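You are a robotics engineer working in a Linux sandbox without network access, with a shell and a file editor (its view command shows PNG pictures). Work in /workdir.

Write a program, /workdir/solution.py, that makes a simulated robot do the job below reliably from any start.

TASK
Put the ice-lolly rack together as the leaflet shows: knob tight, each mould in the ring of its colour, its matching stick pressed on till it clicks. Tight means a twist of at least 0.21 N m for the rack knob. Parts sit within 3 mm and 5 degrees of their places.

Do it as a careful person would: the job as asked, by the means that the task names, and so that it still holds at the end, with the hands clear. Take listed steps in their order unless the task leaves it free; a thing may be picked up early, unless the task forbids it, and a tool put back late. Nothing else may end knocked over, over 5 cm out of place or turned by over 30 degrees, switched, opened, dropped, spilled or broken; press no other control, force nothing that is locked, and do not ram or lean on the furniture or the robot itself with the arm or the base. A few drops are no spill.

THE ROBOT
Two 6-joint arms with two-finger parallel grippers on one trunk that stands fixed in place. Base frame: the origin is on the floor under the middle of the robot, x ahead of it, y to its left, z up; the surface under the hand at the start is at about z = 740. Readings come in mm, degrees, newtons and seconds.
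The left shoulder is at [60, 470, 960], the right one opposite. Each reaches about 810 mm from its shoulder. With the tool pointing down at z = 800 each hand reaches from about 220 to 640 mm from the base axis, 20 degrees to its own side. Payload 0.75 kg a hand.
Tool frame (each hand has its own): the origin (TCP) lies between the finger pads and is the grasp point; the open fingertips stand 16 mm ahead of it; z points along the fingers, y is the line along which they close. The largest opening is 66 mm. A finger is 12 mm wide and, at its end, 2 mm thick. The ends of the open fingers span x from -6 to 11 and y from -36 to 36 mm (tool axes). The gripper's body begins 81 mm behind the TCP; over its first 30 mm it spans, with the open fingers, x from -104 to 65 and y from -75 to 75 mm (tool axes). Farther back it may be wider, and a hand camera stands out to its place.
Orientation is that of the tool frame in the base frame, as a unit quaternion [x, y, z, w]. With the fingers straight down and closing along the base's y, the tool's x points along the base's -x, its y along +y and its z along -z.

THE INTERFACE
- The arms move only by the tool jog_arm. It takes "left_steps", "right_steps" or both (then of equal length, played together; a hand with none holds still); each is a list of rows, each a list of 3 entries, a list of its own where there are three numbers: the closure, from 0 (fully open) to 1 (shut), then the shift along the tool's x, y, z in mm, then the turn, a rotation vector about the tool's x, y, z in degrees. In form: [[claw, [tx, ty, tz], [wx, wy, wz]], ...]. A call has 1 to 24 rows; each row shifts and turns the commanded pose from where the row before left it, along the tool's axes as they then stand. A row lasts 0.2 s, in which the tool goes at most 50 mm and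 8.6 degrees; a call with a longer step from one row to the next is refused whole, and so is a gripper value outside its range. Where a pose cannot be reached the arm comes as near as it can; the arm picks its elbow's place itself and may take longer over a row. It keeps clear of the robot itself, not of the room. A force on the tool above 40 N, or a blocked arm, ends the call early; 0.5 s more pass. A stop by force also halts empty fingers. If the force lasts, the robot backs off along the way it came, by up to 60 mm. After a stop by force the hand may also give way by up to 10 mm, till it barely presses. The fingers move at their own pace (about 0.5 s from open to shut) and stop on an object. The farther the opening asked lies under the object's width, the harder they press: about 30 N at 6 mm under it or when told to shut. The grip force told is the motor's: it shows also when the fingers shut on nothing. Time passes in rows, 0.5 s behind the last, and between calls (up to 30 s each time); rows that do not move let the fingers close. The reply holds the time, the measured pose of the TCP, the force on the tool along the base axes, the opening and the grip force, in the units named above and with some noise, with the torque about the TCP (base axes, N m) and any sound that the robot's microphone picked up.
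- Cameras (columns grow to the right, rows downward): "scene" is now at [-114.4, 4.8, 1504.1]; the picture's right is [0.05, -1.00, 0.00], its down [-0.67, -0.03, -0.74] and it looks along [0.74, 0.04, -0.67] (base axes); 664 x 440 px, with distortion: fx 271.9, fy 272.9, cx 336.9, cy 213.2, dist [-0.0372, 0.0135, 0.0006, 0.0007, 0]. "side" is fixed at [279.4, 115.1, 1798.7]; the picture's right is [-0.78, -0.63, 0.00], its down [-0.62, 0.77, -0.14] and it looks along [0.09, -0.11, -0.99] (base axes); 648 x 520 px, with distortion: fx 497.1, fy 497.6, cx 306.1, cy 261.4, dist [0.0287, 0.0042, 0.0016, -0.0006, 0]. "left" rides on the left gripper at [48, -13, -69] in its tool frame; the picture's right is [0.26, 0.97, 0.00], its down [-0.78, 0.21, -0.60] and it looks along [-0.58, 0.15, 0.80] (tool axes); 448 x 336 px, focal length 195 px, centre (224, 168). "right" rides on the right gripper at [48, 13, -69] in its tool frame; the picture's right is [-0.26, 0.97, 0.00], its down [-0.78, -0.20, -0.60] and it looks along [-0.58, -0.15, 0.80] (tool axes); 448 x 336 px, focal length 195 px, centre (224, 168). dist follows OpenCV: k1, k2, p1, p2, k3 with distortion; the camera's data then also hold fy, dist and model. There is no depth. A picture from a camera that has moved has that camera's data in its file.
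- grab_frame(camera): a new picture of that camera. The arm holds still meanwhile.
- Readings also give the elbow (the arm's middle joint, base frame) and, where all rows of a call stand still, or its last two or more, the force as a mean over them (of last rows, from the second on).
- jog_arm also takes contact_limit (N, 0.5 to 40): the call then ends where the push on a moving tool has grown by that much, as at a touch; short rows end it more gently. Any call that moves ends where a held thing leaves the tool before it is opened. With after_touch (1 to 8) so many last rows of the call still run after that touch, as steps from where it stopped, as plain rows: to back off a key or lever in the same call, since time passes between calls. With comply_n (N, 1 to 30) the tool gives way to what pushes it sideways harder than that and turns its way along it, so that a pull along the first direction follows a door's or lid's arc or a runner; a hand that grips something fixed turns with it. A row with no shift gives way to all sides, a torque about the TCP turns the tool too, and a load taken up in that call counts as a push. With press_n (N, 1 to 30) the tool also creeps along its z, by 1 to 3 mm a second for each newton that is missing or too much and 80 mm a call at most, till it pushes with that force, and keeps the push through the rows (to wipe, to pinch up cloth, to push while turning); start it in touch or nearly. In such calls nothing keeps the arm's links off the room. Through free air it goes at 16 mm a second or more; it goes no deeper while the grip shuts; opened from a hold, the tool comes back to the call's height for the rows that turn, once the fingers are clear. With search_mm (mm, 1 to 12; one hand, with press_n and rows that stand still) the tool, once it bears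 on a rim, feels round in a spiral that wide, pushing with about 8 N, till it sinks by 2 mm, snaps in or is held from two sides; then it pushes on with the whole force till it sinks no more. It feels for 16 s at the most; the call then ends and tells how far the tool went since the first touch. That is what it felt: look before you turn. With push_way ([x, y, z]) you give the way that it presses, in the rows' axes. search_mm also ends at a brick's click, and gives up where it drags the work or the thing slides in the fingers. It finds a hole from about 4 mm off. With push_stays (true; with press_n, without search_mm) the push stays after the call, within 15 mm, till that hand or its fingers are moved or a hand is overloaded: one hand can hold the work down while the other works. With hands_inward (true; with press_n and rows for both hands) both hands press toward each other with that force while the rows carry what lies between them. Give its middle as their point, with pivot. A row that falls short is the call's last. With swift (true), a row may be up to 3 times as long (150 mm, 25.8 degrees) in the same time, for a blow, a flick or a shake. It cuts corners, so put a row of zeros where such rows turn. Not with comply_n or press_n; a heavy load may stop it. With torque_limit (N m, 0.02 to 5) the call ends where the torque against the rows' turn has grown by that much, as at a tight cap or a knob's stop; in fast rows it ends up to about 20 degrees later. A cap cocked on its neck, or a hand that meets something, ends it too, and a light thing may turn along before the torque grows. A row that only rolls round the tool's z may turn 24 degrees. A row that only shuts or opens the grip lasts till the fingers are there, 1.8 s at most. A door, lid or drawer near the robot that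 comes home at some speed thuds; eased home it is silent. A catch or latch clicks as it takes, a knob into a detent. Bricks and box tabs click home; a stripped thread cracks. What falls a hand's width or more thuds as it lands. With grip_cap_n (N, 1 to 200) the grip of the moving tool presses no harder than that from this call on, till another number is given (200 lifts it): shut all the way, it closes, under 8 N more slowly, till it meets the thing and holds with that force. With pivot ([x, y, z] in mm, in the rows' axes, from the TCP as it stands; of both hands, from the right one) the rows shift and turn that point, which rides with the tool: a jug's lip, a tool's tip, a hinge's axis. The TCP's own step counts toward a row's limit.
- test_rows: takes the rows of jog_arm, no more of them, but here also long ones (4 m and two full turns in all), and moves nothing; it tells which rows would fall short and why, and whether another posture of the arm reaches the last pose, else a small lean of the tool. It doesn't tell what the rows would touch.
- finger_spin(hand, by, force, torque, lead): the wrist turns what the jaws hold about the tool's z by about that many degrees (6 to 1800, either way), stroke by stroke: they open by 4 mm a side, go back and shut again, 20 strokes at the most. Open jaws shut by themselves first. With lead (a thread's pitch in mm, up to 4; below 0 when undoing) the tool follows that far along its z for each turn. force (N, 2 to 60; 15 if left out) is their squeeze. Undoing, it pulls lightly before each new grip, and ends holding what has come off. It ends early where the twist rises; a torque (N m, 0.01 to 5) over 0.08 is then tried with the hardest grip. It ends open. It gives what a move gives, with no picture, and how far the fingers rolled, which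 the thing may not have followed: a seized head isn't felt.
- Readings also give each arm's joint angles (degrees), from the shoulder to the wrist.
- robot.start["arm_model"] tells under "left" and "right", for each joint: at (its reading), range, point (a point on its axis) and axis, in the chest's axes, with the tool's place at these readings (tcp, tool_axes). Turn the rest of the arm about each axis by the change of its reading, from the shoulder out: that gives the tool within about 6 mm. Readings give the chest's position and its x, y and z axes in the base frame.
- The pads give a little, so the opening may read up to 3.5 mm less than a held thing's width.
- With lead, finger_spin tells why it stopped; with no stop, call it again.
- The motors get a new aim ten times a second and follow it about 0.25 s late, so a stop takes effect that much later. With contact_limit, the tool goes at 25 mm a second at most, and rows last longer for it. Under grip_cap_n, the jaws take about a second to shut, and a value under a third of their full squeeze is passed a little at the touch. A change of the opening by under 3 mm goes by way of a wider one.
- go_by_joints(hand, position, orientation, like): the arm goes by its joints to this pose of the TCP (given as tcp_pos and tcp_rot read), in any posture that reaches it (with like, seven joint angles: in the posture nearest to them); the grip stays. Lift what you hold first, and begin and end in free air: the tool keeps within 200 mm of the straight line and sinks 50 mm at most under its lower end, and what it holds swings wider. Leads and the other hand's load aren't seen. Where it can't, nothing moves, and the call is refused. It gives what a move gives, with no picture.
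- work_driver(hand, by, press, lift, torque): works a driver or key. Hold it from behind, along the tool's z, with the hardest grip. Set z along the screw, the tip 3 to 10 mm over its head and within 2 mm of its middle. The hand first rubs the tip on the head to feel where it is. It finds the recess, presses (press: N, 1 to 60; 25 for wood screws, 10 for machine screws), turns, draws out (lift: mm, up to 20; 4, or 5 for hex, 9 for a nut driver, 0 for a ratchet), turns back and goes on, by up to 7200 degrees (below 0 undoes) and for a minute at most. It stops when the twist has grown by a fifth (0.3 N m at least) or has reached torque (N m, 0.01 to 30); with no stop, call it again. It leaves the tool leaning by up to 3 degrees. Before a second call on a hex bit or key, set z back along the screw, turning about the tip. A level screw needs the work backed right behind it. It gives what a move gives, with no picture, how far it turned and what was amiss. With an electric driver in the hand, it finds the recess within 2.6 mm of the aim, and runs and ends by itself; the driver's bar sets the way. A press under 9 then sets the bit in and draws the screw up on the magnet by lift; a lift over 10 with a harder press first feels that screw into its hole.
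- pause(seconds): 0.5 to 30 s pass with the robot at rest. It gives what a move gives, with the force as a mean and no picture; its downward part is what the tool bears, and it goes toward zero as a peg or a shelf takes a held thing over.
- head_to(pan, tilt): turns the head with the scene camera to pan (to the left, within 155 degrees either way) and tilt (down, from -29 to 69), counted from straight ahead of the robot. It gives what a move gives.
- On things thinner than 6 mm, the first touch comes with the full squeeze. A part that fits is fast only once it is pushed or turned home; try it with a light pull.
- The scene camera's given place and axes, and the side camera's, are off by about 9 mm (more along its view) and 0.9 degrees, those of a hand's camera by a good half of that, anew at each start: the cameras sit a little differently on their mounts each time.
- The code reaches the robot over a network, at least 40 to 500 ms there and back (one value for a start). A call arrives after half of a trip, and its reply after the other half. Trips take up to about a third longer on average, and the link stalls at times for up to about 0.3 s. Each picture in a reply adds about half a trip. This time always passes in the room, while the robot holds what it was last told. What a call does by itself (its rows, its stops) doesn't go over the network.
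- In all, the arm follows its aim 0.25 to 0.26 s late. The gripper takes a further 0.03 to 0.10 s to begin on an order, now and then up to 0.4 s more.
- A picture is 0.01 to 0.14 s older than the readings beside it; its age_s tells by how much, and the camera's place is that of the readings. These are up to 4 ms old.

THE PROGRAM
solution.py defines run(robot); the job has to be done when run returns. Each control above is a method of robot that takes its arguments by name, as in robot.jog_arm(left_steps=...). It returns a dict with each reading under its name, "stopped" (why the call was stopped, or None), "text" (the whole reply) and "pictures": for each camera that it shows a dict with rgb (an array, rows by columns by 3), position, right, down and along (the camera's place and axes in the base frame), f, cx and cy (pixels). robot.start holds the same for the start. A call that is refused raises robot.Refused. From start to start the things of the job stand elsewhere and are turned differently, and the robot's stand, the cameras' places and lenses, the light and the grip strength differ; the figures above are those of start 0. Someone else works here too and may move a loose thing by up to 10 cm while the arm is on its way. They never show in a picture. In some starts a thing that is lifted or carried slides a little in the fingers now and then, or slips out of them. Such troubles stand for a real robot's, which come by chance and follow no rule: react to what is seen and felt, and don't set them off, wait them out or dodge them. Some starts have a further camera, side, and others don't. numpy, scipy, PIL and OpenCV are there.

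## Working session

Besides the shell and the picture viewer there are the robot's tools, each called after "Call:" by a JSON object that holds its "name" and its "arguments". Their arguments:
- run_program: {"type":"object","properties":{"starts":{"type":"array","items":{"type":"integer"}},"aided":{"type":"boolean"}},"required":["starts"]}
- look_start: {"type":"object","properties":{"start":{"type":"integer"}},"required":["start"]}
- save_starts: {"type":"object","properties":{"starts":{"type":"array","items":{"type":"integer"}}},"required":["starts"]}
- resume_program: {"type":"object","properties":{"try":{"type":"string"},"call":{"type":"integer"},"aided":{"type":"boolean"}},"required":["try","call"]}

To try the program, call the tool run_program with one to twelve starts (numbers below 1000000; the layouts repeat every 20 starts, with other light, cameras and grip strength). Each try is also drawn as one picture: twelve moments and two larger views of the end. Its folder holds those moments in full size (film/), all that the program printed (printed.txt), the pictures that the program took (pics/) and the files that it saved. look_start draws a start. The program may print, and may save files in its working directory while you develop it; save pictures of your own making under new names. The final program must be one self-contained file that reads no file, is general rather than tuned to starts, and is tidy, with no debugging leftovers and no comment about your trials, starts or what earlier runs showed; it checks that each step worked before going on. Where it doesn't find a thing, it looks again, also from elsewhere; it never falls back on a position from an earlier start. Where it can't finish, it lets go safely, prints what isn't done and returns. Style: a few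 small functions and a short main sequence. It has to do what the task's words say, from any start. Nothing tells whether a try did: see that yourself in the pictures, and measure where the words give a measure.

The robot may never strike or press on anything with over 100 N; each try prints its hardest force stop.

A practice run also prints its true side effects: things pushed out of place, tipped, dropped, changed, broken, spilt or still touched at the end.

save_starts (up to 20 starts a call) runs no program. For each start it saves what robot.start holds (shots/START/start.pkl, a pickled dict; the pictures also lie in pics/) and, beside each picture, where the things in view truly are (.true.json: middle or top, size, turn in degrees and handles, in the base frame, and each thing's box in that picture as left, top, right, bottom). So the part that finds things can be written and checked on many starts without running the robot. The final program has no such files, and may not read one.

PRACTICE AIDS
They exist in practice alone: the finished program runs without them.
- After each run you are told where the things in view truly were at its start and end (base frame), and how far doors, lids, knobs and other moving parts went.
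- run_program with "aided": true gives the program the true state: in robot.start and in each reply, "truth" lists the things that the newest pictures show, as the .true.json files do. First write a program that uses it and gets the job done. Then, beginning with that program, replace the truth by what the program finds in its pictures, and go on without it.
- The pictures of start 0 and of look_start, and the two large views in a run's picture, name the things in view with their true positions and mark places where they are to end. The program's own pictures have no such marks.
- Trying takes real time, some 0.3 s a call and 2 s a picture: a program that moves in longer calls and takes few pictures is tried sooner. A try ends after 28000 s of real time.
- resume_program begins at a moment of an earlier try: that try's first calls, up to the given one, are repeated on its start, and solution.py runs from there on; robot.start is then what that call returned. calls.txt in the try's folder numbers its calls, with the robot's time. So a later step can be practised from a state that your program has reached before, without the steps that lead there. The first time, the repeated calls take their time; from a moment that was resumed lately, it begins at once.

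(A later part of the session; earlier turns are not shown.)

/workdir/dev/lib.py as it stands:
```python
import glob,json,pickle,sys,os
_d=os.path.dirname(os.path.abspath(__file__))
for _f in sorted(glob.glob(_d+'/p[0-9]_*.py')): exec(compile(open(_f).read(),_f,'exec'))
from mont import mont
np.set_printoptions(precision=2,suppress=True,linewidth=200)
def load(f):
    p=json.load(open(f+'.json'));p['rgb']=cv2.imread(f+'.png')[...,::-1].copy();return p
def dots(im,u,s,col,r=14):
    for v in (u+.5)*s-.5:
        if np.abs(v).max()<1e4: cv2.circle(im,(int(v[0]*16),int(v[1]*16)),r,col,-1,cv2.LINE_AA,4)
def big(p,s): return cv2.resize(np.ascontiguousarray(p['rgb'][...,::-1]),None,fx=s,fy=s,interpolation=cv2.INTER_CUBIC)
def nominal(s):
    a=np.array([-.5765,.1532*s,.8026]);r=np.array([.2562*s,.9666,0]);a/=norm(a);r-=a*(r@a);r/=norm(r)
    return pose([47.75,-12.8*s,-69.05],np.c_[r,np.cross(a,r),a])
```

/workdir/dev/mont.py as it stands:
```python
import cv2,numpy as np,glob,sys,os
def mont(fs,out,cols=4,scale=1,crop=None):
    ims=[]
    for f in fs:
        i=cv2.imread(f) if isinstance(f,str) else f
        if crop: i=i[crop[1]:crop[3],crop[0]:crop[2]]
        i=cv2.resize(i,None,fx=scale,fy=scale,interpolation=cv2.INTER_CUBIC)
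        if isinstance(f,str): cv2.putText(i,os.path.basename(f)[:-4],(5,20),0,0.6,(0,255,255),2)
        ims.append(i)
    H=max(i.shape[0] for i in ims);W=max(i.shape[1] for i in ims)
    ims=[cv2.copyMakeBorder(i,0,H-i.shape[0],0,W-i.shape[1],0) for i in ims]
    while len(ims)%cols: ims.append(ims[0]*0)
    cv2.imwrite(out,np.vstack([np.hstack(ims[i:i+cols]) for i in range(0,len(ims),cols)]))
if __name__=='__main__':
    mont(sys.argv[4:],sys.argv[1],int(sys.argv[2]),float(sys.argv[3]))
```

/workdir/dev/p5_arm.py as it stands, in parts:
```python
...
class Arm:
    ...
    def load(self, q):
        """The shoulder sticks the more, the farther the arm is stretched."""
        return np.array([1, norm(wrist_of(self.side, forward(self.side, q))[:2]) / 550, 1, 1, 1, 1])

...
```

```bash
cd /workdir/runs/013_start6; python3 ../../dev/mont.py ../../v/a.png 3 1.3 r313.png r318.png r328.png r332.png r348.png r033.png; ls film | head -20
```

```text
00_0s.png
01_25s.png
02_59s.png
03_83s.png
04_123s.png
05_154s.png
06_244s.png
07_306s.png
08_426s.png
09_528s.png
10_686s.png
11_717s.png
```

View /workdir/v/a.png

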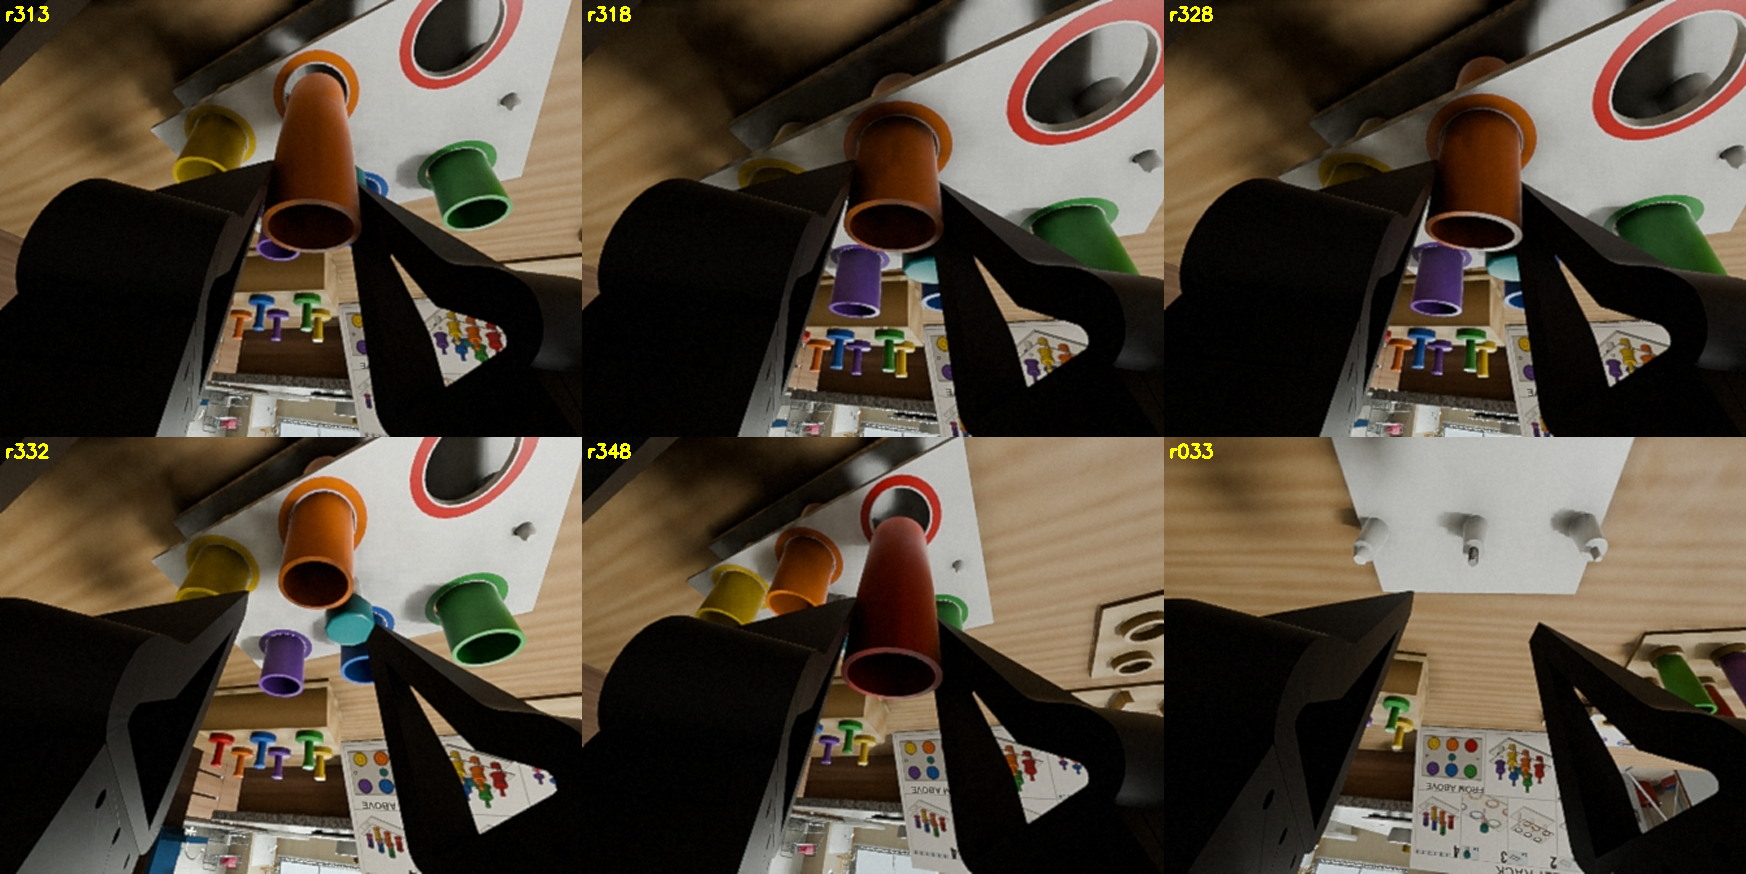

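```bash
cd /workdir/runs; cat > ../dev/tt.py <<'E'
import pickle,sys,os
def T(run,n):
    f=f'/workdir/runs/{run}/t{n:03d}.pkl'
    if not os.path.exists(f): return {}
    t=pickle.load(open(f,'rb'));return {a['name']:a for a in (t['things'] if isinstance(t,dict) else t)}
if __name__=='__main__':
    run=sys.argv[1];a,b=int(sys.argv[2]),int(sys.argv[3])
    last=None
    for n in range(a,b+1):
        t=T(run,n);s=' | '.join(f"{k[:14]} {v['centre']} y{v['yaw']} t{v['tilt']}" for k,v in t.items() if any(w in k for w in sys.argv[4:]))
        if s!=last: print(n,s)
        last=s
E
python3 ../dev/tt.py 013_start6 308 333 "orange lolly mould" "rack plate"; python3 -c "
import sys;sys.path.insert(0,'../dev')
from tt import T
print(T('013_start6',332)['orange lolly mould']);print(T('013_start6',404)['purple lolly stick']);print(T('013_start6',404).get('purple lolly mould'))"
for r in 013_start6 013_start10 013_start0; do echo $r; grep -n "move \[.* 82[01]\.[0-9]\]" $r/log.txt | cut -c1-200; grep "TRUTH.*mould \[[23]" $r/log.txt; done
```

```text
308 lolly rack pla [301.0, -29.0, 792.0] y-89.0 t0 | orange lolly m [260.0, -29.0, 884.0] y-175.0 t1
309 lolly rack pla [301.0, -29.0, 792.0] y-89.0 t0 | orange lolly m [260.0, -30.0, 856.0] y-175.0 t1
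311 lolly rack pla [301.0, -29.0, 792.0] y-89.0 t0 | orange lolly m [257.0, -30.0, 849.0] y-175.0 t2
312 lolly rack pla [301.0, -29.0, 792.0] y-89.0 t0 | orange lolly m [258.0, -29.0, 840.0] y-175.0 t1
314 lolly rack pla [301.0, -29.0, 792.0] y-89.0 t0 | orange lolly m [258.0, -28.0, 836.0] y-175.0 t2
315 lolly rack pla [301.0, -29.0, 792.0] y-89.0 t0 | orange lolly m [258.0, -28.0, 831.0] y-175.0 t2
316 lolly rack pla [301.0, -29.0, 792.0] y-89.0 t0 | orange lolly m [259.0, -28.0, 824.0] y-175.0 t2
317 lolly rack pla [301.0, -29.0, 792.0] y-89.0 t0 | orange lolly m [259.0, -30.0, 793.0] y-175.0 t2
319 lolly rack pla [301.0, -29.0, 792.0] y-89.0 t0 | orange lolly m [259.0, -29.0, 856.0] y-175.0 t2
321 lolly rack pla [301.0, -29.0, 792.0] y-89.0 t0 | orange lolly m [260.0, -29.0, 850.0] y-175.0 t1
322 lolly rack pla [301.0, -29.0, 792.0] y-89.0 t0 | orange lolly m [259.0, -29.0, 842.0] y-175.0 t2
324 lolly rack pla [301.0, -29.0, 792.0] y-89.0 t0 | orange lolly m [259.0, -28.0, 836.0] y-175.0 t2
325 lolly rack pla [301.0, -29.0, 792.0] y-89.0 t0 | orange lolly m [258.0, -28.0, 831.0] y-175.0 t2
326 lolly rack pla [301.0, -29.0, 792.0] y-89.0 t0 | orange lolly m [259.0, -28.0, 825.0] y-175.0 t2
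327 lolly rack pla [301.0, -29.0, 792.0] y-89.0 t0 | orange lolly m [259.0, -29.0, 794.0] y-175.0 t10
{'name': 'orange lolly mould', 'centre': [259.0, -29.0, 794.0], 'size': [34.0, 34.0, 82.0], 'yaw': -175.0, 'tilt': 10, 'foot_top_z': [750.0, 839.0]}
{'name': 'purple lolly stick', 'centre': [344.0, -94.0, 826.0], 'size': [40.0, 40.0, 89.0], 'yaw': 175.0, 'tilt': 0, 'foot_top_z': [782.0, 871.0]}
{'name': 'purple lolly mould', 'centre': [343.0, -94.0, 793.0], 'size': [34.0, 34.0, 82.0], 'yaw': -177.0, 'tilt': 0, 'foot_top_z': [752.0, 834.0]}
013_start6
60:[30] l move [303.6 -21.9 821.4] err [-0.2 -0.5 -1.5] [ 0.1  0.1 -0. ] e [-0.01, -2.65, -0.94, -0.01, 0.27, -0.02] F [-1.3, 0.4, -7.8] w 51.5 t 46.2
256:[205] l move [352.6 -92.6 820.7] err [-0.8  0.7  2. ] [ 0.   0.  -0.1] e [0.01, 0.21, -0.98, -0.13, 0.24, 0.32] F [-0.8, -0.2, 5.3] w 32.5 t 330.1
287:[233] l move [352.1 -27.5 820.3] err [0.2 0.2 1.7] [-0.1 -0.2  0.3] e [0.0, 0.0, -0.06, -0.03, -0.27, -0.22] F [1.4, 1.1, 6.5] w 32.5 t 366.4
318:[261] l move [349.7  39.4 821.1] err [0.7 0.1 0.9] [ 0.1 -0.   0. ] e [0.07, -0.13, 0.22, -0.2, -0.45, 0.3] F [1.4, -2.8, 6.9] w 32.5 t 400.5
349:[289] l move [267.6 -93.3 821.5] err [-0.6  0.6  0.3] [ 0.1  0.1 -0.4] e [0.0, 0.07, -0.38, -0.45, -0.27, 0.57] F [1.5, -3.7, 6.0] w 32.5 t 435.6
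380:[317] l move [267.7 -28.  820.9] err [ 0.5 -1.4  3.8] [-0.1 -0.2 -0.2] e [-0.02, -0.07, 0.43, -0.18, -0.71, 0.36] F [0.0, -2.6, 9.1] w 32.5 t 471.7
390:[327] l move [267.8 -28.1 821.1] err [ 2.5 -2.1  4.3] [-0.5 -0.1 -0.2] e [0.24, -0.18, 0.67, -0.43, -0.5, 0.77] F [0.5, -1.3, 8.2] w 32.5 t 482.6
[210] TRUTH purple lolly mould [343.0, -93.0, 793.0] -176.0 0 {}
[238] TRUTH blue lolly mould [343.0, -28.0, 793.0] -175.0 0 {}
[266] TRUTH green lolly mould [342.0, 38.0, 793.0] -175.0 0 {}
[294] TRUTH yellow lolly mould [259.0, -94.0, 793.0] -175.0 0 {}
[332] TRUTH orange lolly mould [259.0, -29.0, 794.0] -175.0 10 {}
[360] TRUTH red lolly mould [257.0, 37.0, 793.0] -175.0 0 {}
013_start10
61:[29] l move [298.2 -29.3 820.6] err [-0.4 -0.1 -2.5] [-0.1  0.  -0.2] e [0.0, -2.6, -0.98, 0.12, 0.64, -0.12] F [-0.4, 0.1, -7.0] w 51.5 t 43.5
88:[51] l move [264.6   5.2 821.7] err [ 0.1 -1.3  1.4] [-0.2 -0.  -0.2] e [-0.01, -0.36, 0.22, -0.32, -0.21, 0.44] F [0.9, -4.3, 3.2] w 30.8 t 73.6
100:[61] l move [265.5   4.6 821.3] err [ 0.2  0.3 -0.8] [ 0.1  0.1 -0.1] e [0.05, -0.5, 0.22, -0.06, -0.4, 0.13] F [1.9, -4.0, 4.2] w 30.8 t 82.3
277:[195] l move [353.3 -97.4 821.3] err [ 1.8 -1.7  0.9] [ 0.1 -0.2  0.3] e [0.02, -0.85, 1.38, -0.14, -1.1, -0.02] F [5.4, -12.0, 8.8] w 32.4 t 299.5
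327:[223] l move [357.2 -32.6 821.1] err [-0.4 -0.5  0.8] [-0.1  0.1 -0.2] e [-0.04, -0.3, 0.1, -0.46, -0.2, 0.47] F [2.8, -4.5, 6.0] w 32.4 t 332.6
377:[251] l move [361.1  33.4 821.9] err [0.4 0.1 0.7] [-0.5 -0.2 -0.1] e [0.08, -0.0, -0.26, -0.12, 0.12, 0.19] F [1.6, -3.4, 5.1] w 32.4 t 363.9
477:[307] l move [273.6 -26.6 820.6] err [0.4 0.6 1.3] [-0.1 -0.   0.4] e [0.05, -0.15, -0.03, -0.09, -0.34, -0.12] F [2.0, -4.0, 4.9] w 32.4 t 429.8
527:[335] l move [276.6  40.  820.5] err [0.1 0.3 1.1] [ 0.1  0.2 -0.3] e [0.15, -0.2, 0.17, -0.7, -0.47, 1.0] F [1.0, -3.1, 5.1] w 32.4 t 461.8
[200] TRUTH purple lolly mould [350.0, -100.0, 793.0] -174.0 0 {}
[228] TRUTH blue lolly mould [354.0, -35.0, 793.0] -174.0 0 {}
[256] TRUTH green lolly mould [358.0, 31.0, 793.0] -174.0 0 {}
[284] TRUTH yellow lolly mould [265.0, -94.0, 793.0] -174.0 0 {}
[312] TRUTH orange lolly mould [269.0, -28.0, 793.0] -174.0 0 {}
[340] TRUTH red lolly mould [274.0, 38.0, 793.0] -175.0 0 {}
013_start0
60:[29] l move [300.9 -23.7 820.3] err [-0.1 -1.2 -1.3] [0.1 0.1 0.1] e [-0.11, -2.74, -0.71, 0.4, 0.17, -0.55] F [0.7, -0.7, -7.2] w 51.5 t 43.0
```

```bash
cd /workdir/runs; for r in 012_start0 012_start6 013_start0 013_start6 013_start10; do echo $r; stat -c '%y %n' $r/solution.py $r/ck_*.pkl $r/log.txt $r/film.png 2>/dev/null | sort | awk '{print substr($2,1,8), $4}' | sed 's#[0-9]*_start[0-9]*/##' | tr '\n' ';'; echo; done; head -5 013_start6/calls.txt | cut -c1-200; ls 013_start6/pics | wc -l; nproc; free -g; df -h /workdir | tail -1
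```

```text
012_start0
00:00:00 film.png;08:50:21 solution.py;08:51:35 ck_draw_stand_near.pkl;08:52:25 ck_fit_plate.pkl;08:53:13 ck_bring_knob.pkl;08:53:47 ck_start_knob.pkl;08:56:55 ck_tighten_knob.pkl;08:57:03 log.txt;
012_start6
00:00:00 film.png;08:50:21 solution.py;08:51:34 ck_draw_stand_near.pkl;08:53:17 ck_fit_plate.pkl;08:54:12 ck_bring_knob.pkl;08:54:35 ck_start_knob.pkl;08:57:36 ck_tighten_knob.pkl;08:59:30 ck_fit_mouldpurple.pkl;09:02:43 log.txt;
013_start0
00:00:00 film.png;09:23:14 solution.py;09:24:50 ck_draw_stand_near.pkl;09:26:11 ck_fit_plate.pkl;09:26:22 log.txt;
013_start6
00:00:00 film.png;09:23:15 solution.py;09:24:51 ck_draw_stand_near.pkl;09:26:13 ck_fit_plate.pkl;09:27:04 ck_bring_knob.pkl;09:27:37 ck_start_knob.pkl;09:33:56 ck_tighten_knob.pkl;09:35:10 ck_fit_mouldpurple.pkl;09:36:29 ck_fit_mouldblue.pkl;09:37:41 ck_fit_mouldgreen.pkl;09:38:49 ck_fit_mouldyellow.pkl;09:40:23 ck_fit_mouldorange.pkl;09:41:46 ck_fit_mouldred.pkl;09:42:10 ck_meet_rack.pkl;09:43:57 ck_fit_stickpurple.pkl;09:46:35 ck_fit_stickblue.pkl;09:48:59 ck_fit_stickgreen.pkl;09:49:26 log.txt;
013_start10
00:00:00 film.png;09:23:16 solution.py;09:24:48 ck_draw_stand_near.pkl;09:26:08 ck_fit_plate.pkl;09:26:59 ck_bring_knob.pkl;09:27:28 ck_start_knob.pkl;09:32:37 ck_tighten_knob.pkl;09:33:50 ck_fit_mouldpurple.pkl;09:35:05 ck_fit_mouldblue.pkl;09:36:16 ck_fit_mouldgreen.pkl;09:37:22 ck_fit_mouldyellow.pkl;09:38:29 ck_fit_mouldorange.pkl;09:39:29 ck_fit_mouldred.pkl;09:39:47 ck_meet_rack.pkl;09:41:59 ck_fit_stickpurple.pkl;09:43:53 ck_fit_stickblue.pkl;09:45:28 ck_fit_stickgreen.pkl;09:45:46 log.txt;
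1 2.0 s go_by_joints
2 3.9 s go_by_joints
3 5.1 s head_to
4 5.2 s grab_frame
5 6.1 s jog_arm
276
2
               total        used        free      shared  buff/cache   available
Mem:               3           0           3           0           0           3
Swap:              0           0           0
/dev/vda        252G  2.2G   79G   3% /
```

```bash
cd /workdir/runs; sed -n 145,233p 013_start6/log.txt | cut -c1-250
```

```text
[97] === STEP start_knob
[98] l move [307.2  20.5 900.1] err [-1.2 -1.1 -0.9] [-0.3  0.3 -0. ] e [-0.1, -0.23, -1.07, 0.05, 0.37, -0.21] F [-9.9, 17.0, -2.0] w 51.5 t 131.4
[99] fit knob 0.88 d[-0.2  1.4 -1.4] at[307.1  20.9 833.1];
[100] l move [307.1  20.9 865.1] err [-1.4  0.4 -1.3] [ 0.   0.2 -0.2] e [-0.01, -0.19, -0.19, -0.22, -0.06, 0.09] F [0.6, -3.4, 5.4] w 51.5 t 133.3
[101] fit knob 0.79 d[-0.  -0.3 -0.2] at[307.2  20.7 833.1];
[102] l move [307.2  20.7 844.1] err [-0.9 -0.1 -1.2] [-0.   0.3 -0.1] e [0.03, -0.3, -0.07, -0.34, -0.09, 0.09] F [1.5, -1.5, 4.0] w 51.5 t 134.8
[103] l move [307.2  20.7 830.1] err [-0.3 -0.4 -0.3] [-0.   0.3 -0.1] e [0.07, -0.38, 0.17, -0.39, -0.31, 0.2] F [1.9, -3.5, 4.6] w 51.5 t 136.0
[104] l grip (0,) 26.3 33.0 [306.9  20.2 829.2]
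[105] l move [306.9  20.2 864.2] err [ 0.1 -0.7  2.2] [-0.4 -0.1 -0.2] e [0.04, -2.66, -1.09, -0.08, 0.4, 0.15] F [-0.3, 1.8, -8.1] w 26.3 t 139.1
[106] l move [305.6 -25.1 864.2] err [ 0.1  0.4 -0.2] [ 0.   0.1 -0.1] e [0.19, -0.28, -1.07, -0.01, 0.22, 0.15] F [-10.5, 21.2, -1.7] w 26.3 t 140.8
[107] fit knob* 0.66 d[-0.1 -1.  -0.7] at[-0.3 -0.1 -3.3][  0.6   0.6 -57.3]; plate 0.88 d[ 0.6 -1.8  1.7] at[306.  -25.  795.1][ 0.  -0.  -1.6];
[108] l move [305.9 -24.7 857.9] err [0.9 0.1 0.1] [-0.  -0.1  0. ] e [0.11, -0.32, -0.95, -0.14, 0.22, 0.09] F [-6.7, 15.0, 0.2] w 26.3 t 142.2
[109] l move [305.9 -24.7 851.9] err [-0.3  1.4 -1.6] [0.1 0.  0. ] e [0.06, -0.15, -0.56, 0.11, 0.14, -0.1] F [2.5, -4.6, 5.1] w 26.3 t 143.2
[110] fit knob* 0.71 d[ 0.2  0.  -0.2] at[-0.4 -0.  -3.1][  0.8   0.6 -57.3]; plate 0.86 d[0.4 0.3 0.1] at[306.1 -25.  795.1][ 0.  -0.  -1.6];
[111] l move [305.8 -24.6 846.1] err [-0.5  0.8  0.7] [-0.  -0.2 -0. ] e [-0.02, 0.11, -1.56, 0.42, 0.35, -0.18] F [-6.8, 14.1, 2.2] w 26.3 t 144.5
[112] l move [305.8 -24.6 840.1] err [-1.1 -0.3 -0.2] [-0.2  0.2  0.1] e [0.02, 0.01, -0.98, 0.01, 0.19, -0.17] F [-4.0, 8.7, 3.0] w 26.3 t 145.6
[113] l move [305.8 -24.6 835.6] err [-0.6 -0.3 -0.7] [-0.   0.1 -0. ] e [0.0, -0.21, -0.66, -0.26, -0.05, -0.07] F [-7.9, 15.6, 2.2] w 26.3 t 146.6
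[114] l move [305.8 -24.6 835.6] err [-0.2 -0.4 -1. ] [-0.   0.1  0.1] e [0.04, -1.84, -0.56, -0.03, 0.07, -0.19] F [1.1, 1.5, -2.6] w 26.3 t 147.5
[115] fit knob* 0.65 d[ 0.  -0.1 -0.2] at[-0.6 -0.  -2.9][  0.9   0.3 -57.3]; plate 0.88 d[-0.2 -0.1 -0.2] at[306.1 -25.1 795.1][ 0.  -0.  -1.6];
[115] TRUTH lolly stand [298.0, -26.0, 774.0] -92.0 0 {}
[115] TRUTH lolly rack plate [299.0, -27.0, 792.0] -92.0 0 {}
[115] TRUTH plate rest [670.0, 235.0, 754.0] -92.0 0 {}
[115] TRUTH rack knob [298.0, -26.0, 821.0] 178.0 0 {}
[115] CHECKPOINT start_knob
[115] === STEP tighten_knob
[116] bear 10 [305.9 -24.9 834.6] F [-0.1, 0.4, 26.5]
[117] jog_arm {'torque_limit': 0.12} [] [299.6, -22.0, 835.5] F [6.3, -13.3, 29.3] T [0.38, -0.03, 0.02] w 26.3 q6 -110.0 t 153.0
[118] bear 0 [304.4 -24.5 833.9] F [-4.2, 8.3, -4.8]
[119] l grip (40,) 40.3 0.1 [304.3 -24.6 834. ]
[121] l grip (0,) 26.3 32.7 [305.  -26.8 837. ]
[122] bear 10 [305.2 -26.7 836.9] F [-5.1, 12.0, 21.8]
[123] jog_arm {'torque_limit': 0.12} [] [303.0, -21.7, 836.8] F [3.5, -4.1, 25.5] T [0.16, 0.08, 0.05] w 26.3 q6 -109.7 t 169.8
[124] bear 0 [308.  -24.4 835.3] F [0.6, 1.0, -1.6]
[125] l grip (40,) 40.3 0.1 [308.  -24.5 835.4]
[127] l grip (0,) 26.3 32.9 [307.1 -25.9 837. ]
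[128] bear 10 [307.4 -25.8 836.9] F [-5.6, 11.5, 21.5]
[129] jog_arm {'torque_limit': 0.12} [] [303.6, -22.4, 836.8] F [5.8, -9.3, 24.7] T [0.12, 0.11, 0.1] w 26.3 q6 -109.5 t 187.2
[130] bear 0 [308.6 -25.  835.3] F [-0.6, 3.3, -4.6]
[131] l grip (40,) 40.3 0.0 [308.3 -25.2 835.3]
[133] l grip (0,) 26.3 33.2 [308.1 -25.7 836.7]
[134] bear 10 [308.5 -25.6 836.8] F [8.9, -17.0, 30.0]
[135] jog_arm {'torque_limit': 0.12} [] [303.6, -22.7, 836.8] F [1.6, -1.3, 23.6] T [-0.06, -0.18, 0.02] w 26.3 q6 -110.2 t 202.1
[136] bear 0 [308.6 -25.4 835.3] F [0.8, -1.0, -0.7]
[137] l grip (40,) 40.3 0.0 [308.6 -25.4 835.5]
[139] l grip (0,) 26.3 33.2 [307.9 -26.4 836.6]
[140] bear 10 [308.2 -26.4 836.5] F [0.0, -1.5, 25.1]
[141] jog_arm {'torque_limit': 0.12} [] [304.3, -22.6, 836.8] F [-0.2, 2.1, 22.3] T [-0.13, -0.35, 0.0] w 26.3 q6 -110.1 t 215.9
[142] bear 0 [309.2 -25.1 835.3] F [-0.2, 1.7, -0.9]
[143] l grip (40,) 40.3 0.1 [309.3 -25.2 835.5]
[145] l grip (0,) 26.3 33.4 [308.8 -26.6 837.1]
[146] bear 10 [309.1 -26.5 837. ] F [-1.0, 3.3, 23.8]
[147] jog_arm {'torque_limit': 0.12} [] [304.8, -23.1, 837.2] F [3.0, -5.2, 25.2] T [0.08, -0.01, 0.05] w 26.3 q6 -109.5 t 229.7
[148] bear 0 [309.7 -25.6 835.7] F [-3.3, 6.6, -0.5]
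[149] l grip (40,) 40.3 0.1 [309.5 -25.8 835.7]
[151] l grip (0,) 26.3 32.4 [309.4 -26.5 836.9]
[152] bear 10 [309.7 -26.4 836.7] F [2.8, -3.5, 26.0]
[153] jog_arm {'torque_limit': 0.12} [] [305.1, -23.3, 836.9] F [3.9, -5.9, 24.5] T [0.02, 0.1, 0.08] w 26.0 q6 -109.8 t 243.8
[154] bear 0 [310.  -26.  835.4] F [-8.2, 16.2, -0.5]
[155] l grip (40,) 40.0 0.1 [309.8 -25.8 835.5]
[157] l grip (0,) 26.3 33.1 [309.8 -26.8 836.1]
[158] bear 10 [310.  -26.7 836.1] F [-6.0, 11.3, 20.9]
[159] jog_arm {'torque_limit': 0.12} [] [306.1, -23.0, 836.1] F [9.5, -16.1, 29.4] T [0.35, 0.09, 0.04] w 26.3 q6 -109.7 t 258.4
[160] bear 0 [311.1 -25.5 834.5] F [0.5, 0.1, 0.2]
[161] l grip (40,) 40.3 0.1 [311.1 -25.6 834.7]
[163] l grip (0,) 26.0 32.8 [310.6 -27.2 836.3]
[164] bear 10 [310.8 -27.1 836.3] F [-8.7, 17.8, 20.7]
[165] jog_arm {'torque_limit': 0.12} [] [306.8, -23.6, 836.5] F [6.5, -12.3, 27.5] T [0.27, 0.09, 0.05] w 26.0 q6 -109.7 t 272.4
[166] bear 0 [311.7 -26.2 834.9] F [1.0, 1.9, -3.9]
[167] l grip (40,) 40.0 0.1 [311.7 -26.2 835.1]
[169] l move [306.1 -25.1 833.1] err [ 0.8 -2.   3.2] [-0.3 -0.  -0.4] e [0.17, -3.26, 0.61, -0.02, -0.52, 0.54] F [12.2, -23.4, -3.1] w 40.0 t 279.5
[170] bear 0 [306.9 -27.1 835.9] F [-4.6, 10.5, -4.9]
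[171] l grip (0,) 26.0 32.8 [308.2 -26.8 836.5]
[172] bear 10 [308.4 -26.7 836.3] F [-1.6, 2.7, 24.4]
[173] jog_arm {'torque_limit': 0.12} ['stopped in row 7 (left hand): the torque grew by the amount asked; the commanded pose is now the measured one'] [301.7, -23.2, 837.2] F [0.5, -2.4, 0.3] T [0.36, 0.01, -0.22] w 26.0 q6 81.0 t 285.0
[174] bear 16 [307.2 -25.7 835.6] F [10.4, -18.4, 30.7]
[175] twist 0.28 F [4.6, -8.1, 29.6] 74.7
[176] twist 0.37 F [3.0, -5.6, 28.5] 66.0
[177] twist 0.49 F [1.7, -3.9, 27.8] 57.1
[178] bear 0 [306.  -25.6 835.2] F [-4.8, 9.1, -11.8]
[179] l grip (52.0,) 52.0 0.1 [307.1 -27.2 838.1]
[180] l move [307.1 -27.2 883.1] err [ 2.4 -4.7 18.4] [-2.  -0.8  1.2] e [0.08, -1.89, -0.1, -0.03, -0.03, -1.22] F [0.0, 1.1, -7.3] w 52.0 t 297.6
[181] l move [309.5 -31.9 930. ] err [ 1.3 -3.  19.2] [-2.  -1.   1.1] e [-0.03, -1.68, -0.37, 0.2, 0.15, -1.32] F [-0.9, 4.3, -6.9] w 52.0 t 299.0
[182] go_by_joints {'hand': 'left'} [] [274.6, -7.4, 945.7] F [8.3, -19.4, 0.7] T [0.25, 0.16, 0.08] w 52.0 q6 41.2 t 300.3
[183] fit plate 0.90 d[ 1.5 -2.1  0.4] at[307.3 -27.8 795.1][ 0.  -0.   0.8];
[183] TRUTH lolly stand [301.0, -28.0, 774.0] -89.0 0 {}
[183] TRUTH lolly rack plate [301.0, -29.0, 792.0] -89.0 0 {}
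[183] TRUTH plate rest [670.0, 235.0, 754.0] -92.0 0 {}
[183] TRUTH rack knob [301.0, -28.0, 814.0] 154.0 0 {}
[183] CHECKPOINT tighten_knob
```

```bash
cd /workdir/runs; awk '/STEP tighten_knob/,/CHECKPOINT tighten_knob/' 013_start10/log.txt | cut -c1-230 | tail -42; python3 ../dev/tt.py 013_start6 116 183 "rack knob" "lolly stand" | awk 'NR%3==1'
```

```text
[145] jog_arm {'torque_limit': 0.12} [] [309.9, -26.5, 831.6] F [8.0, -7.1, 19.3] T [-0.15, 0.03, 0.1] w 25.5 q6 -109.4 t 219.3
[146] bear 0 [313.3 -25.4 830.1] F [-4.0, 6.7, 0.1]
[147] l grip (40,) 39.6 0.1 [313.2 -25.4 830. ]
[149] l move [304.1 -31.3 833.1] err [1.4 0.8 0.2] [-0.  -0.4  0.5] e [0.17, -0.11, -1.55, 0.07, 0.74, 0.16] F [-10.6, 23.0, -0.9] w 39.6 t 226.6
[150] bear 0 [306.8 -30.9 834.1] F [8.4, -14.9, 0.7]
[151] l grip (0,) 25.8 32.9 [306.  -30.4 833.5]
[152] bear 10 [306.2 -30.4 833.3] F [6.5, -14.6, 24.5]
[153] jog_arm {'torque_limit': 0.12} [] [310.2, -25.7, 828.8] F [5.1, -1.3, 17.2] T [-0.2, 0.1, 0.08] w 25.3 q6 -109.5 t 238.7
[154] bear 0 [313.7 -25.2 827.3] F [5.0, -11.3, -0.3]
[155] l grip (40,) 40.2 0.1 [313.5 -25.2 827.3]
[157] l move [304.1 -31.3 833.1] err [1.7 0.  3.9] [-0.2 -0.4  0.5] e [0.19, -2.72, -1.09, -0.01, 0.27, 0.27] F [1.2, 1.1, -5.8] w 40.2 t 246.8
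[158] bear 0 [306.2 -31.7 837.9] F [6.5, -15.5, 0.0]
[159] l grip (0,) 25.5 32.5 [305.7 -31.3 837.9]
[160] bear 10 [305.9 -31.3 837.7] F [8.1, -20.1, 26.3]
[161] jog_arm {'torque_limit': 0.12} ['stops so far: 1, the hardest at 40 N', 'stopped in row 8 (left hand): the force on the tool passed its limit at 40 N (the readings are from after the stop); the commanded pose is now the meas
[162] jog_arm {} ['stops so far: 1, the hardest at 40 N'] [281.3, -21.8, 808.7] F [-2.0, -0.8, 9.0] T [0.03, 0.01, -0.04] w 0.0 q6 69.7 t 254.5
[162] bear 16 [284.8 -21.3 807.2] F [-2.0, -0.8, 9.0]
[163] jog_arm {} ['stops so far: 1, the hardest at 40 N'] [281.7, -21.3, 808.2] F [-2.9, 2.2, 11.6] T [0.04, -0.13, 0.0] w 0.0 q6 61.1 t 256.7
[163] twist 0.02 F [-2.9, 2.2, 11.6] 61.1
[164] jog_arm {} ['stops so far: 1, the hardest at 40 N'] [281.6, -20.8, 808.3] F [-2.6, -0.7, 14.1] T [-0.41, -0.55, 0.09] w 0.0 q6 52.4 t 258.9
[164] twist 0.19 F [-2.6, -0.7, 14.1] 52.4
[165] jog_arm {} ['stops so far: 1, the hardest at 40 N'] [279.7, -19.3, 806.0] F [-6.2, 7.1, 10.7] T [-0.47, -0.45, 0.12] w 0.0 q6 43.8 t 261.0
[165] twist 0.21 F [-6.2, 7.1, 10.7] 43.7
[166] jog_arm {} ['stops so far: 1, the hardest at 40 N'] [278.3, -18.3, 805.7] F [-8.9, 11.9, 10.6] T [-0.5, -0.46, 0.28] w 0.0 q6 35.1 t 263.2
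[166] twist 0.37 F [-8.9, 11.9, 10.6] 35.1
[167] jog_arm {} ['stops so far: 1, the hardest at 40 N'] [277.4, -19.0, 805.9] F [-2.6, -7.1, 17.0] T [-0.26, -0.57, 0.53] w 0.0 q6 27.2 t 265.4
[167] twist 0.62 F [-2.6, -7.1, 17.0] 27.2
[168] jog_arm {} ['stops so far: 1, the hardest at 40 N'] [280.6, -21.8, 815.3] F [-2.4, 2.1, -7.8] T [-0.3, -0.03, -0.02] w 0.0 q6 27.5 t 266.7
[168] bear 0 [284.1 -21.3 813.8] F [-2.4, 2.1, -7.8]
[169] jog_arm {} ['stops so far: 1, the hardest at 40 N'] [281.7, -22.8, 817.8] F [3.7, -13.8, -5.1] T [0.22, 0.11, 0.0] w 51.8 q6 27.7 t 267.7
[169] l grip (52.0,) 51.8 0.1 [285.2 -22.3 816.3]
[170] jog_arm {} ['stops so far: 1, the hardest at 40 N'] [286.8, -26.8, 887.4] F [-0.4, 2.7, -7.8] T [-0.26, -0.11, 0.01] w 51.8 q6 27.3 t 269.4
[170] l move [285.2 -22.3 861.3] err [ 5.2 -4.  24.7] [-2.3 -1.2  0.7] e [0.31, -1.1, 0.05, -0.14, -0.24, -0.56] F [-0.4, 2.7, -7.8] w 51.8 t 269.4
[171] jog_arm {} ['stops so far: 1, the hardest at 40 N'] [289.3, -28.6, 959.0] F [-2.8, 5.0, -7.8] T [-0.31, -0.01, -0.02] w 51.8 q6 26.5 t 271.0
[171] l move [290.4 -26.3 930. ] err [ 2.5 -1.8 27.7] [-2.5 -1.3  0.5] e [0.11, -1.0, 0.41, -0.04, -0.45, -0.41] F [-2.8, 5.0, -7.8] w 51.8 t 271.0
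[172] go_by_joints {'hand': 'left'} ['stops so far: 1, the hardest at 40 N'] [275.4, -16.2, 947.2] F [9.1, -19.5, 1.5] T [0.17, 0.14, 0.01] w 51.8 q6 42.0 t 272.3
[173] fit plate 0.91 d[10.5  3.   0.5] at[313.4 -30.2 795.1][ 0.  0. -4.];
[173] TRUTH lolly stand [312.0, -31.0, 774.0] -94.0 0 {}
[173] TRUTH lolly rack plate [312.0, -30.0, 792.0] -94.0 0 {}
[173] TRUTH plate rest [627.0, 150.0, 754.0] -90.0 0 {}
[173] TRUTH rack knob [312.0, -31.0, 817.0] -57.0 0 {}
[173] CHECKPOINT tighten_knob
116 lolly stand [298.0, -26.0, 774.0] y-92.0 t0 | rack knob [298.0, -26.0, 821.0] y178.0 t0
123 lolly stand [299.0, -26.0, 774.0] y-92.0 t0 | rack knob [299.0, -26.0, 820.0] y169.0 t0
135 lolly stand [301.0, -27.0, 774.0] y-91.0 t0 | rack knob [301.0, -27.0, 818.0] y31.0 t0
146 lolly stand [302.0, -27.0, 774.0] y-91.0 t0 | rack knob [302.0, -27.0, 818.0] y142.0 t0
153 lolly stand [303.0, -28.0, 774.0] y-91.0 t0 | rack knob [303.0, -28.0, 816.0] y4.0 t0
157 lolly stand [303.0, -28.0, 774.0] y-91.0 t0 | rack knob [303.0, -28.0, 816.0] y5.0 t0
165 lolly stand [304.0, -28.0, 774.0] y-91.0 t0 | rack knob [304.0, -28.0, 814.0] y-132.0 t0
173 lolly stand [302.0, -27.0, 774.0] y-90.0 t0 | rack knob [302.0, -27.0, 814.0] y171.0 t0
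177 lolly stand [302.0, -27.0, 774.0] y-90.0 t0 | rack knob [302.0, -27.0, 814.0] y153.0 t0
```

```bash
cd /workdir/runs; tail -22 013_start10/log.txt | grep -v "^ " | cut -c1-150 | head -12; ls 013_start10/r4[5-9]*.png | tail -4; python3 ../dev/mont.py ../v/a.png 2 2 013_start6/r513.png 013_start6/r521.png $(ls 013_start10/r*.png | tail -3 | head -1) $(ls 013_start10/r*.png | tail -1)
```

```text
[459] fit yellow stick 0.28 d[ 34.3 -20.5   0.1] at[ 525.1 -230.3  852. ];
[460] go_by_joints {'hand': 'right'} ['stops so far: 4, the hardest at 41 N'] [447.1, -248.3, 1060.5] F [-1.8, 0.3, -8.0] T [0.09, -0.23, 0.0] w 51.3 
[461] fit yellow stick 0.31 d[ 25.  -26.    0.1] at[ 515.9 -235.9  852. ];
[462] go_by_joints {'hand': 'left'} ['stops so far: 4, the hardest at 41 N'] [328.7, 416.2, 1002.2] F [2.1, -2.0, 0.2] T [0.1, 0.07, 0.01] w 52.4 q6 1
[463] go_by_joints {'hand': 'right'} ['stops so far: 4, the hardest at 41 N'] [323.5, -421.4, 996.0] F [12.7, 3.3, 3.5] T [-0.08, 0.29, -0.01] w 51.3 
[464] head_to {'pan': 0, 'tilt': 50} ['stops so far: 4, the hardest at 41 N'] [328.7, 416.2, 1002.2] F [2.8, -1.7, -0.3] T [0.1, 0.06, 0.02] w 52.4 q6
[466] go_by_joints {'hand': 'right'} ['stops so far: 4, the hardest at 41 N'] [453.4, -245.4, 1028.9] F [-13.0, -6.8, -4.5] T [-0.23, 0.23, -0.01] w 5
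[467] fit yellow stick 0.33 d[ 25.6 -25.5   0.2] at[ 516.2 -235.2  852. ];
[467] Traceback (most recent call last):
<run_path>.Trouble: the yellow stick was not found

013_start10/r456.png
013_start10/r459.png
013_start10/r461.png
013_start10/r467.png
```

View /workdir/v/a.png

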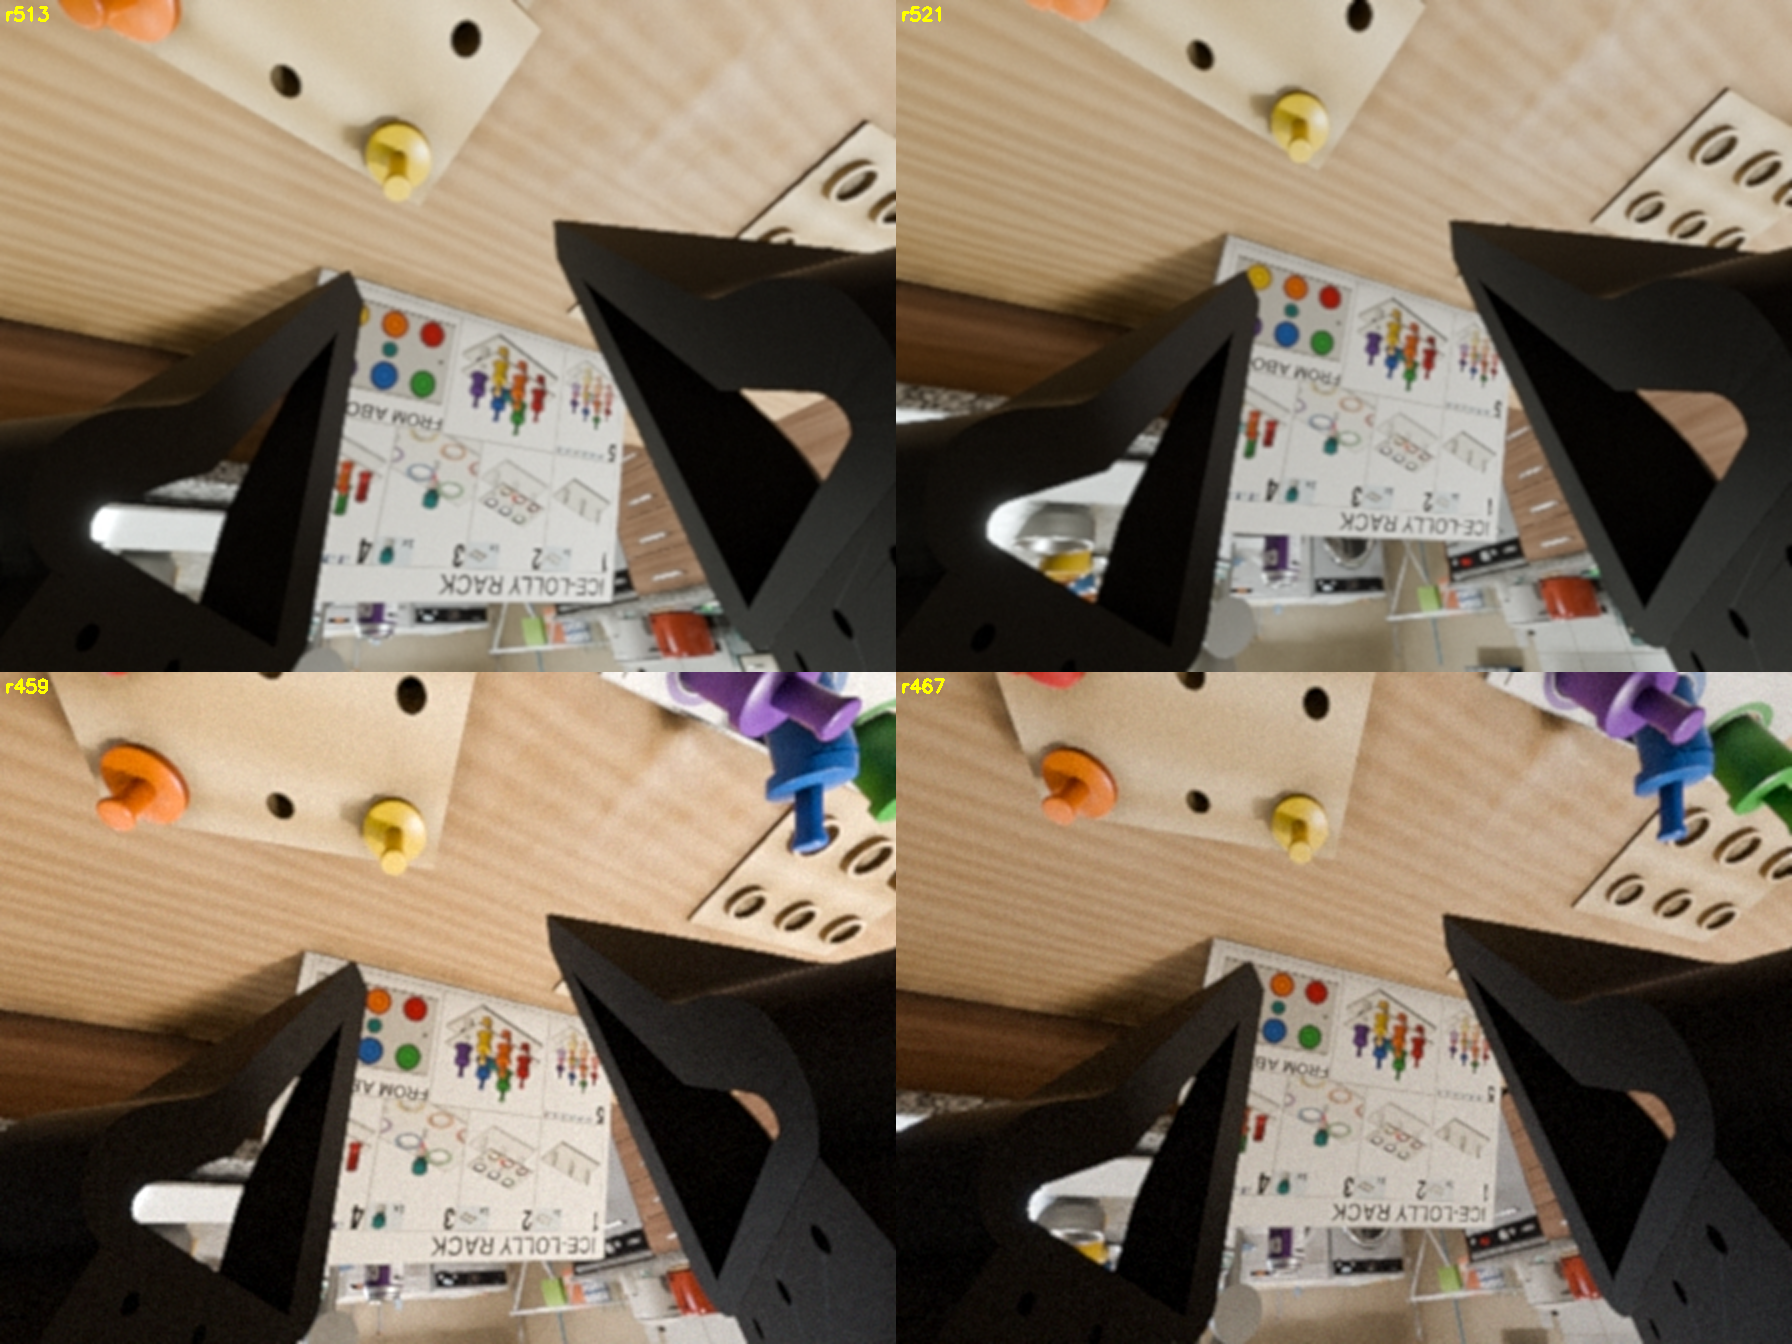

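```bash
cd /workdir/dev; cat > c1.py <<'E'
from lib import *
import matplotlib; matplotlib.use('Agg'); import matplotlib.pyplot as plt
E
python3 -c "import matplotlib" 2>&1; cat > c1.py <<'E'
from lib import *
fs=sorted(glob.glob('/workdir/runs/01[23]_*/r*.png'))+sorted(glob.glob('/workdir/shots/*/pics/*_[lr]*.png'))
print(len(fs))
bands=[(-12,12),(12,24),(24,36),(36,43),(43,58)]
H=[np.zeros((101,128)) for b in bands];HS=np.zeros((3,101,160))
for f in fs:
    rgb=cv2.GaussianBlur(cv2.imread(f)[:200,:,::-1].astype(np.float32),(0,0),.8);h,s,v=np.moveaxis(cv2.cvtColor(rgb,cv2.COLOR_RGB2HSV),-1,0);h=(h+180)%360-180
    for b,k in zip(bands,H):
        m=(h>b[0])&(h<=b[1]);np.add.at(k,((s[m]*100).astype(int),(v[m]/2).astype(int)),1)
    for i,(a,b) in enumerate([(30,90),(90,170),(170,256)]):
        m=(h>-15)&(h<65)&(v>a)&(v<=b);np.add.at(HS[i],((s[m]*100).astype(int),((h[m]+15)*2).astype(int).clip(0,159)),1)
def show(k,t,xs):
    im=cv2.applyColorMap((np.log1p(k)/np.log1p(k.max())*255).astype(np.uint8)[::-1],cv2.COLORMAP_TURBO);im=cv2.resize(im,(480,404),interpolation=0)
    for y in range(0,101,10): cv2.putText(im,str(y),(0,404-4*y),0,.35,(255,255,255));im[403-4*y if y<100 else 0,::6]=255
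    for x,l in xs: cv2.putText(im,str(l),(int(x*480),400),0,.35,(255,255,255));im[::6,min(479,int(x*480))]=255
    cv2.putText(im,t,(200,14),0,.5,(255,255,255));return im
ims=[show(k,str(b),[(x/256,x) for x in range(50,256,50)]) for k,b in zip(H,bands)]+[show(k,'V band %d'%i,[((x+15)/80,x) for x in range(-10,65,10)]) for i,k in enumerate(HS)]
cv2.imwrite('../v/a.png',np.vstack([np.hstack(ims[:4]),np.hstack(ims[4:])]))
E
python3 c1.py
```

```text
Traceback (most recent call last):
  File "<string>", line 1, in <module>
    import matplotlib
ModuleNotFoundError: No module named 'matplotlib'
312
```

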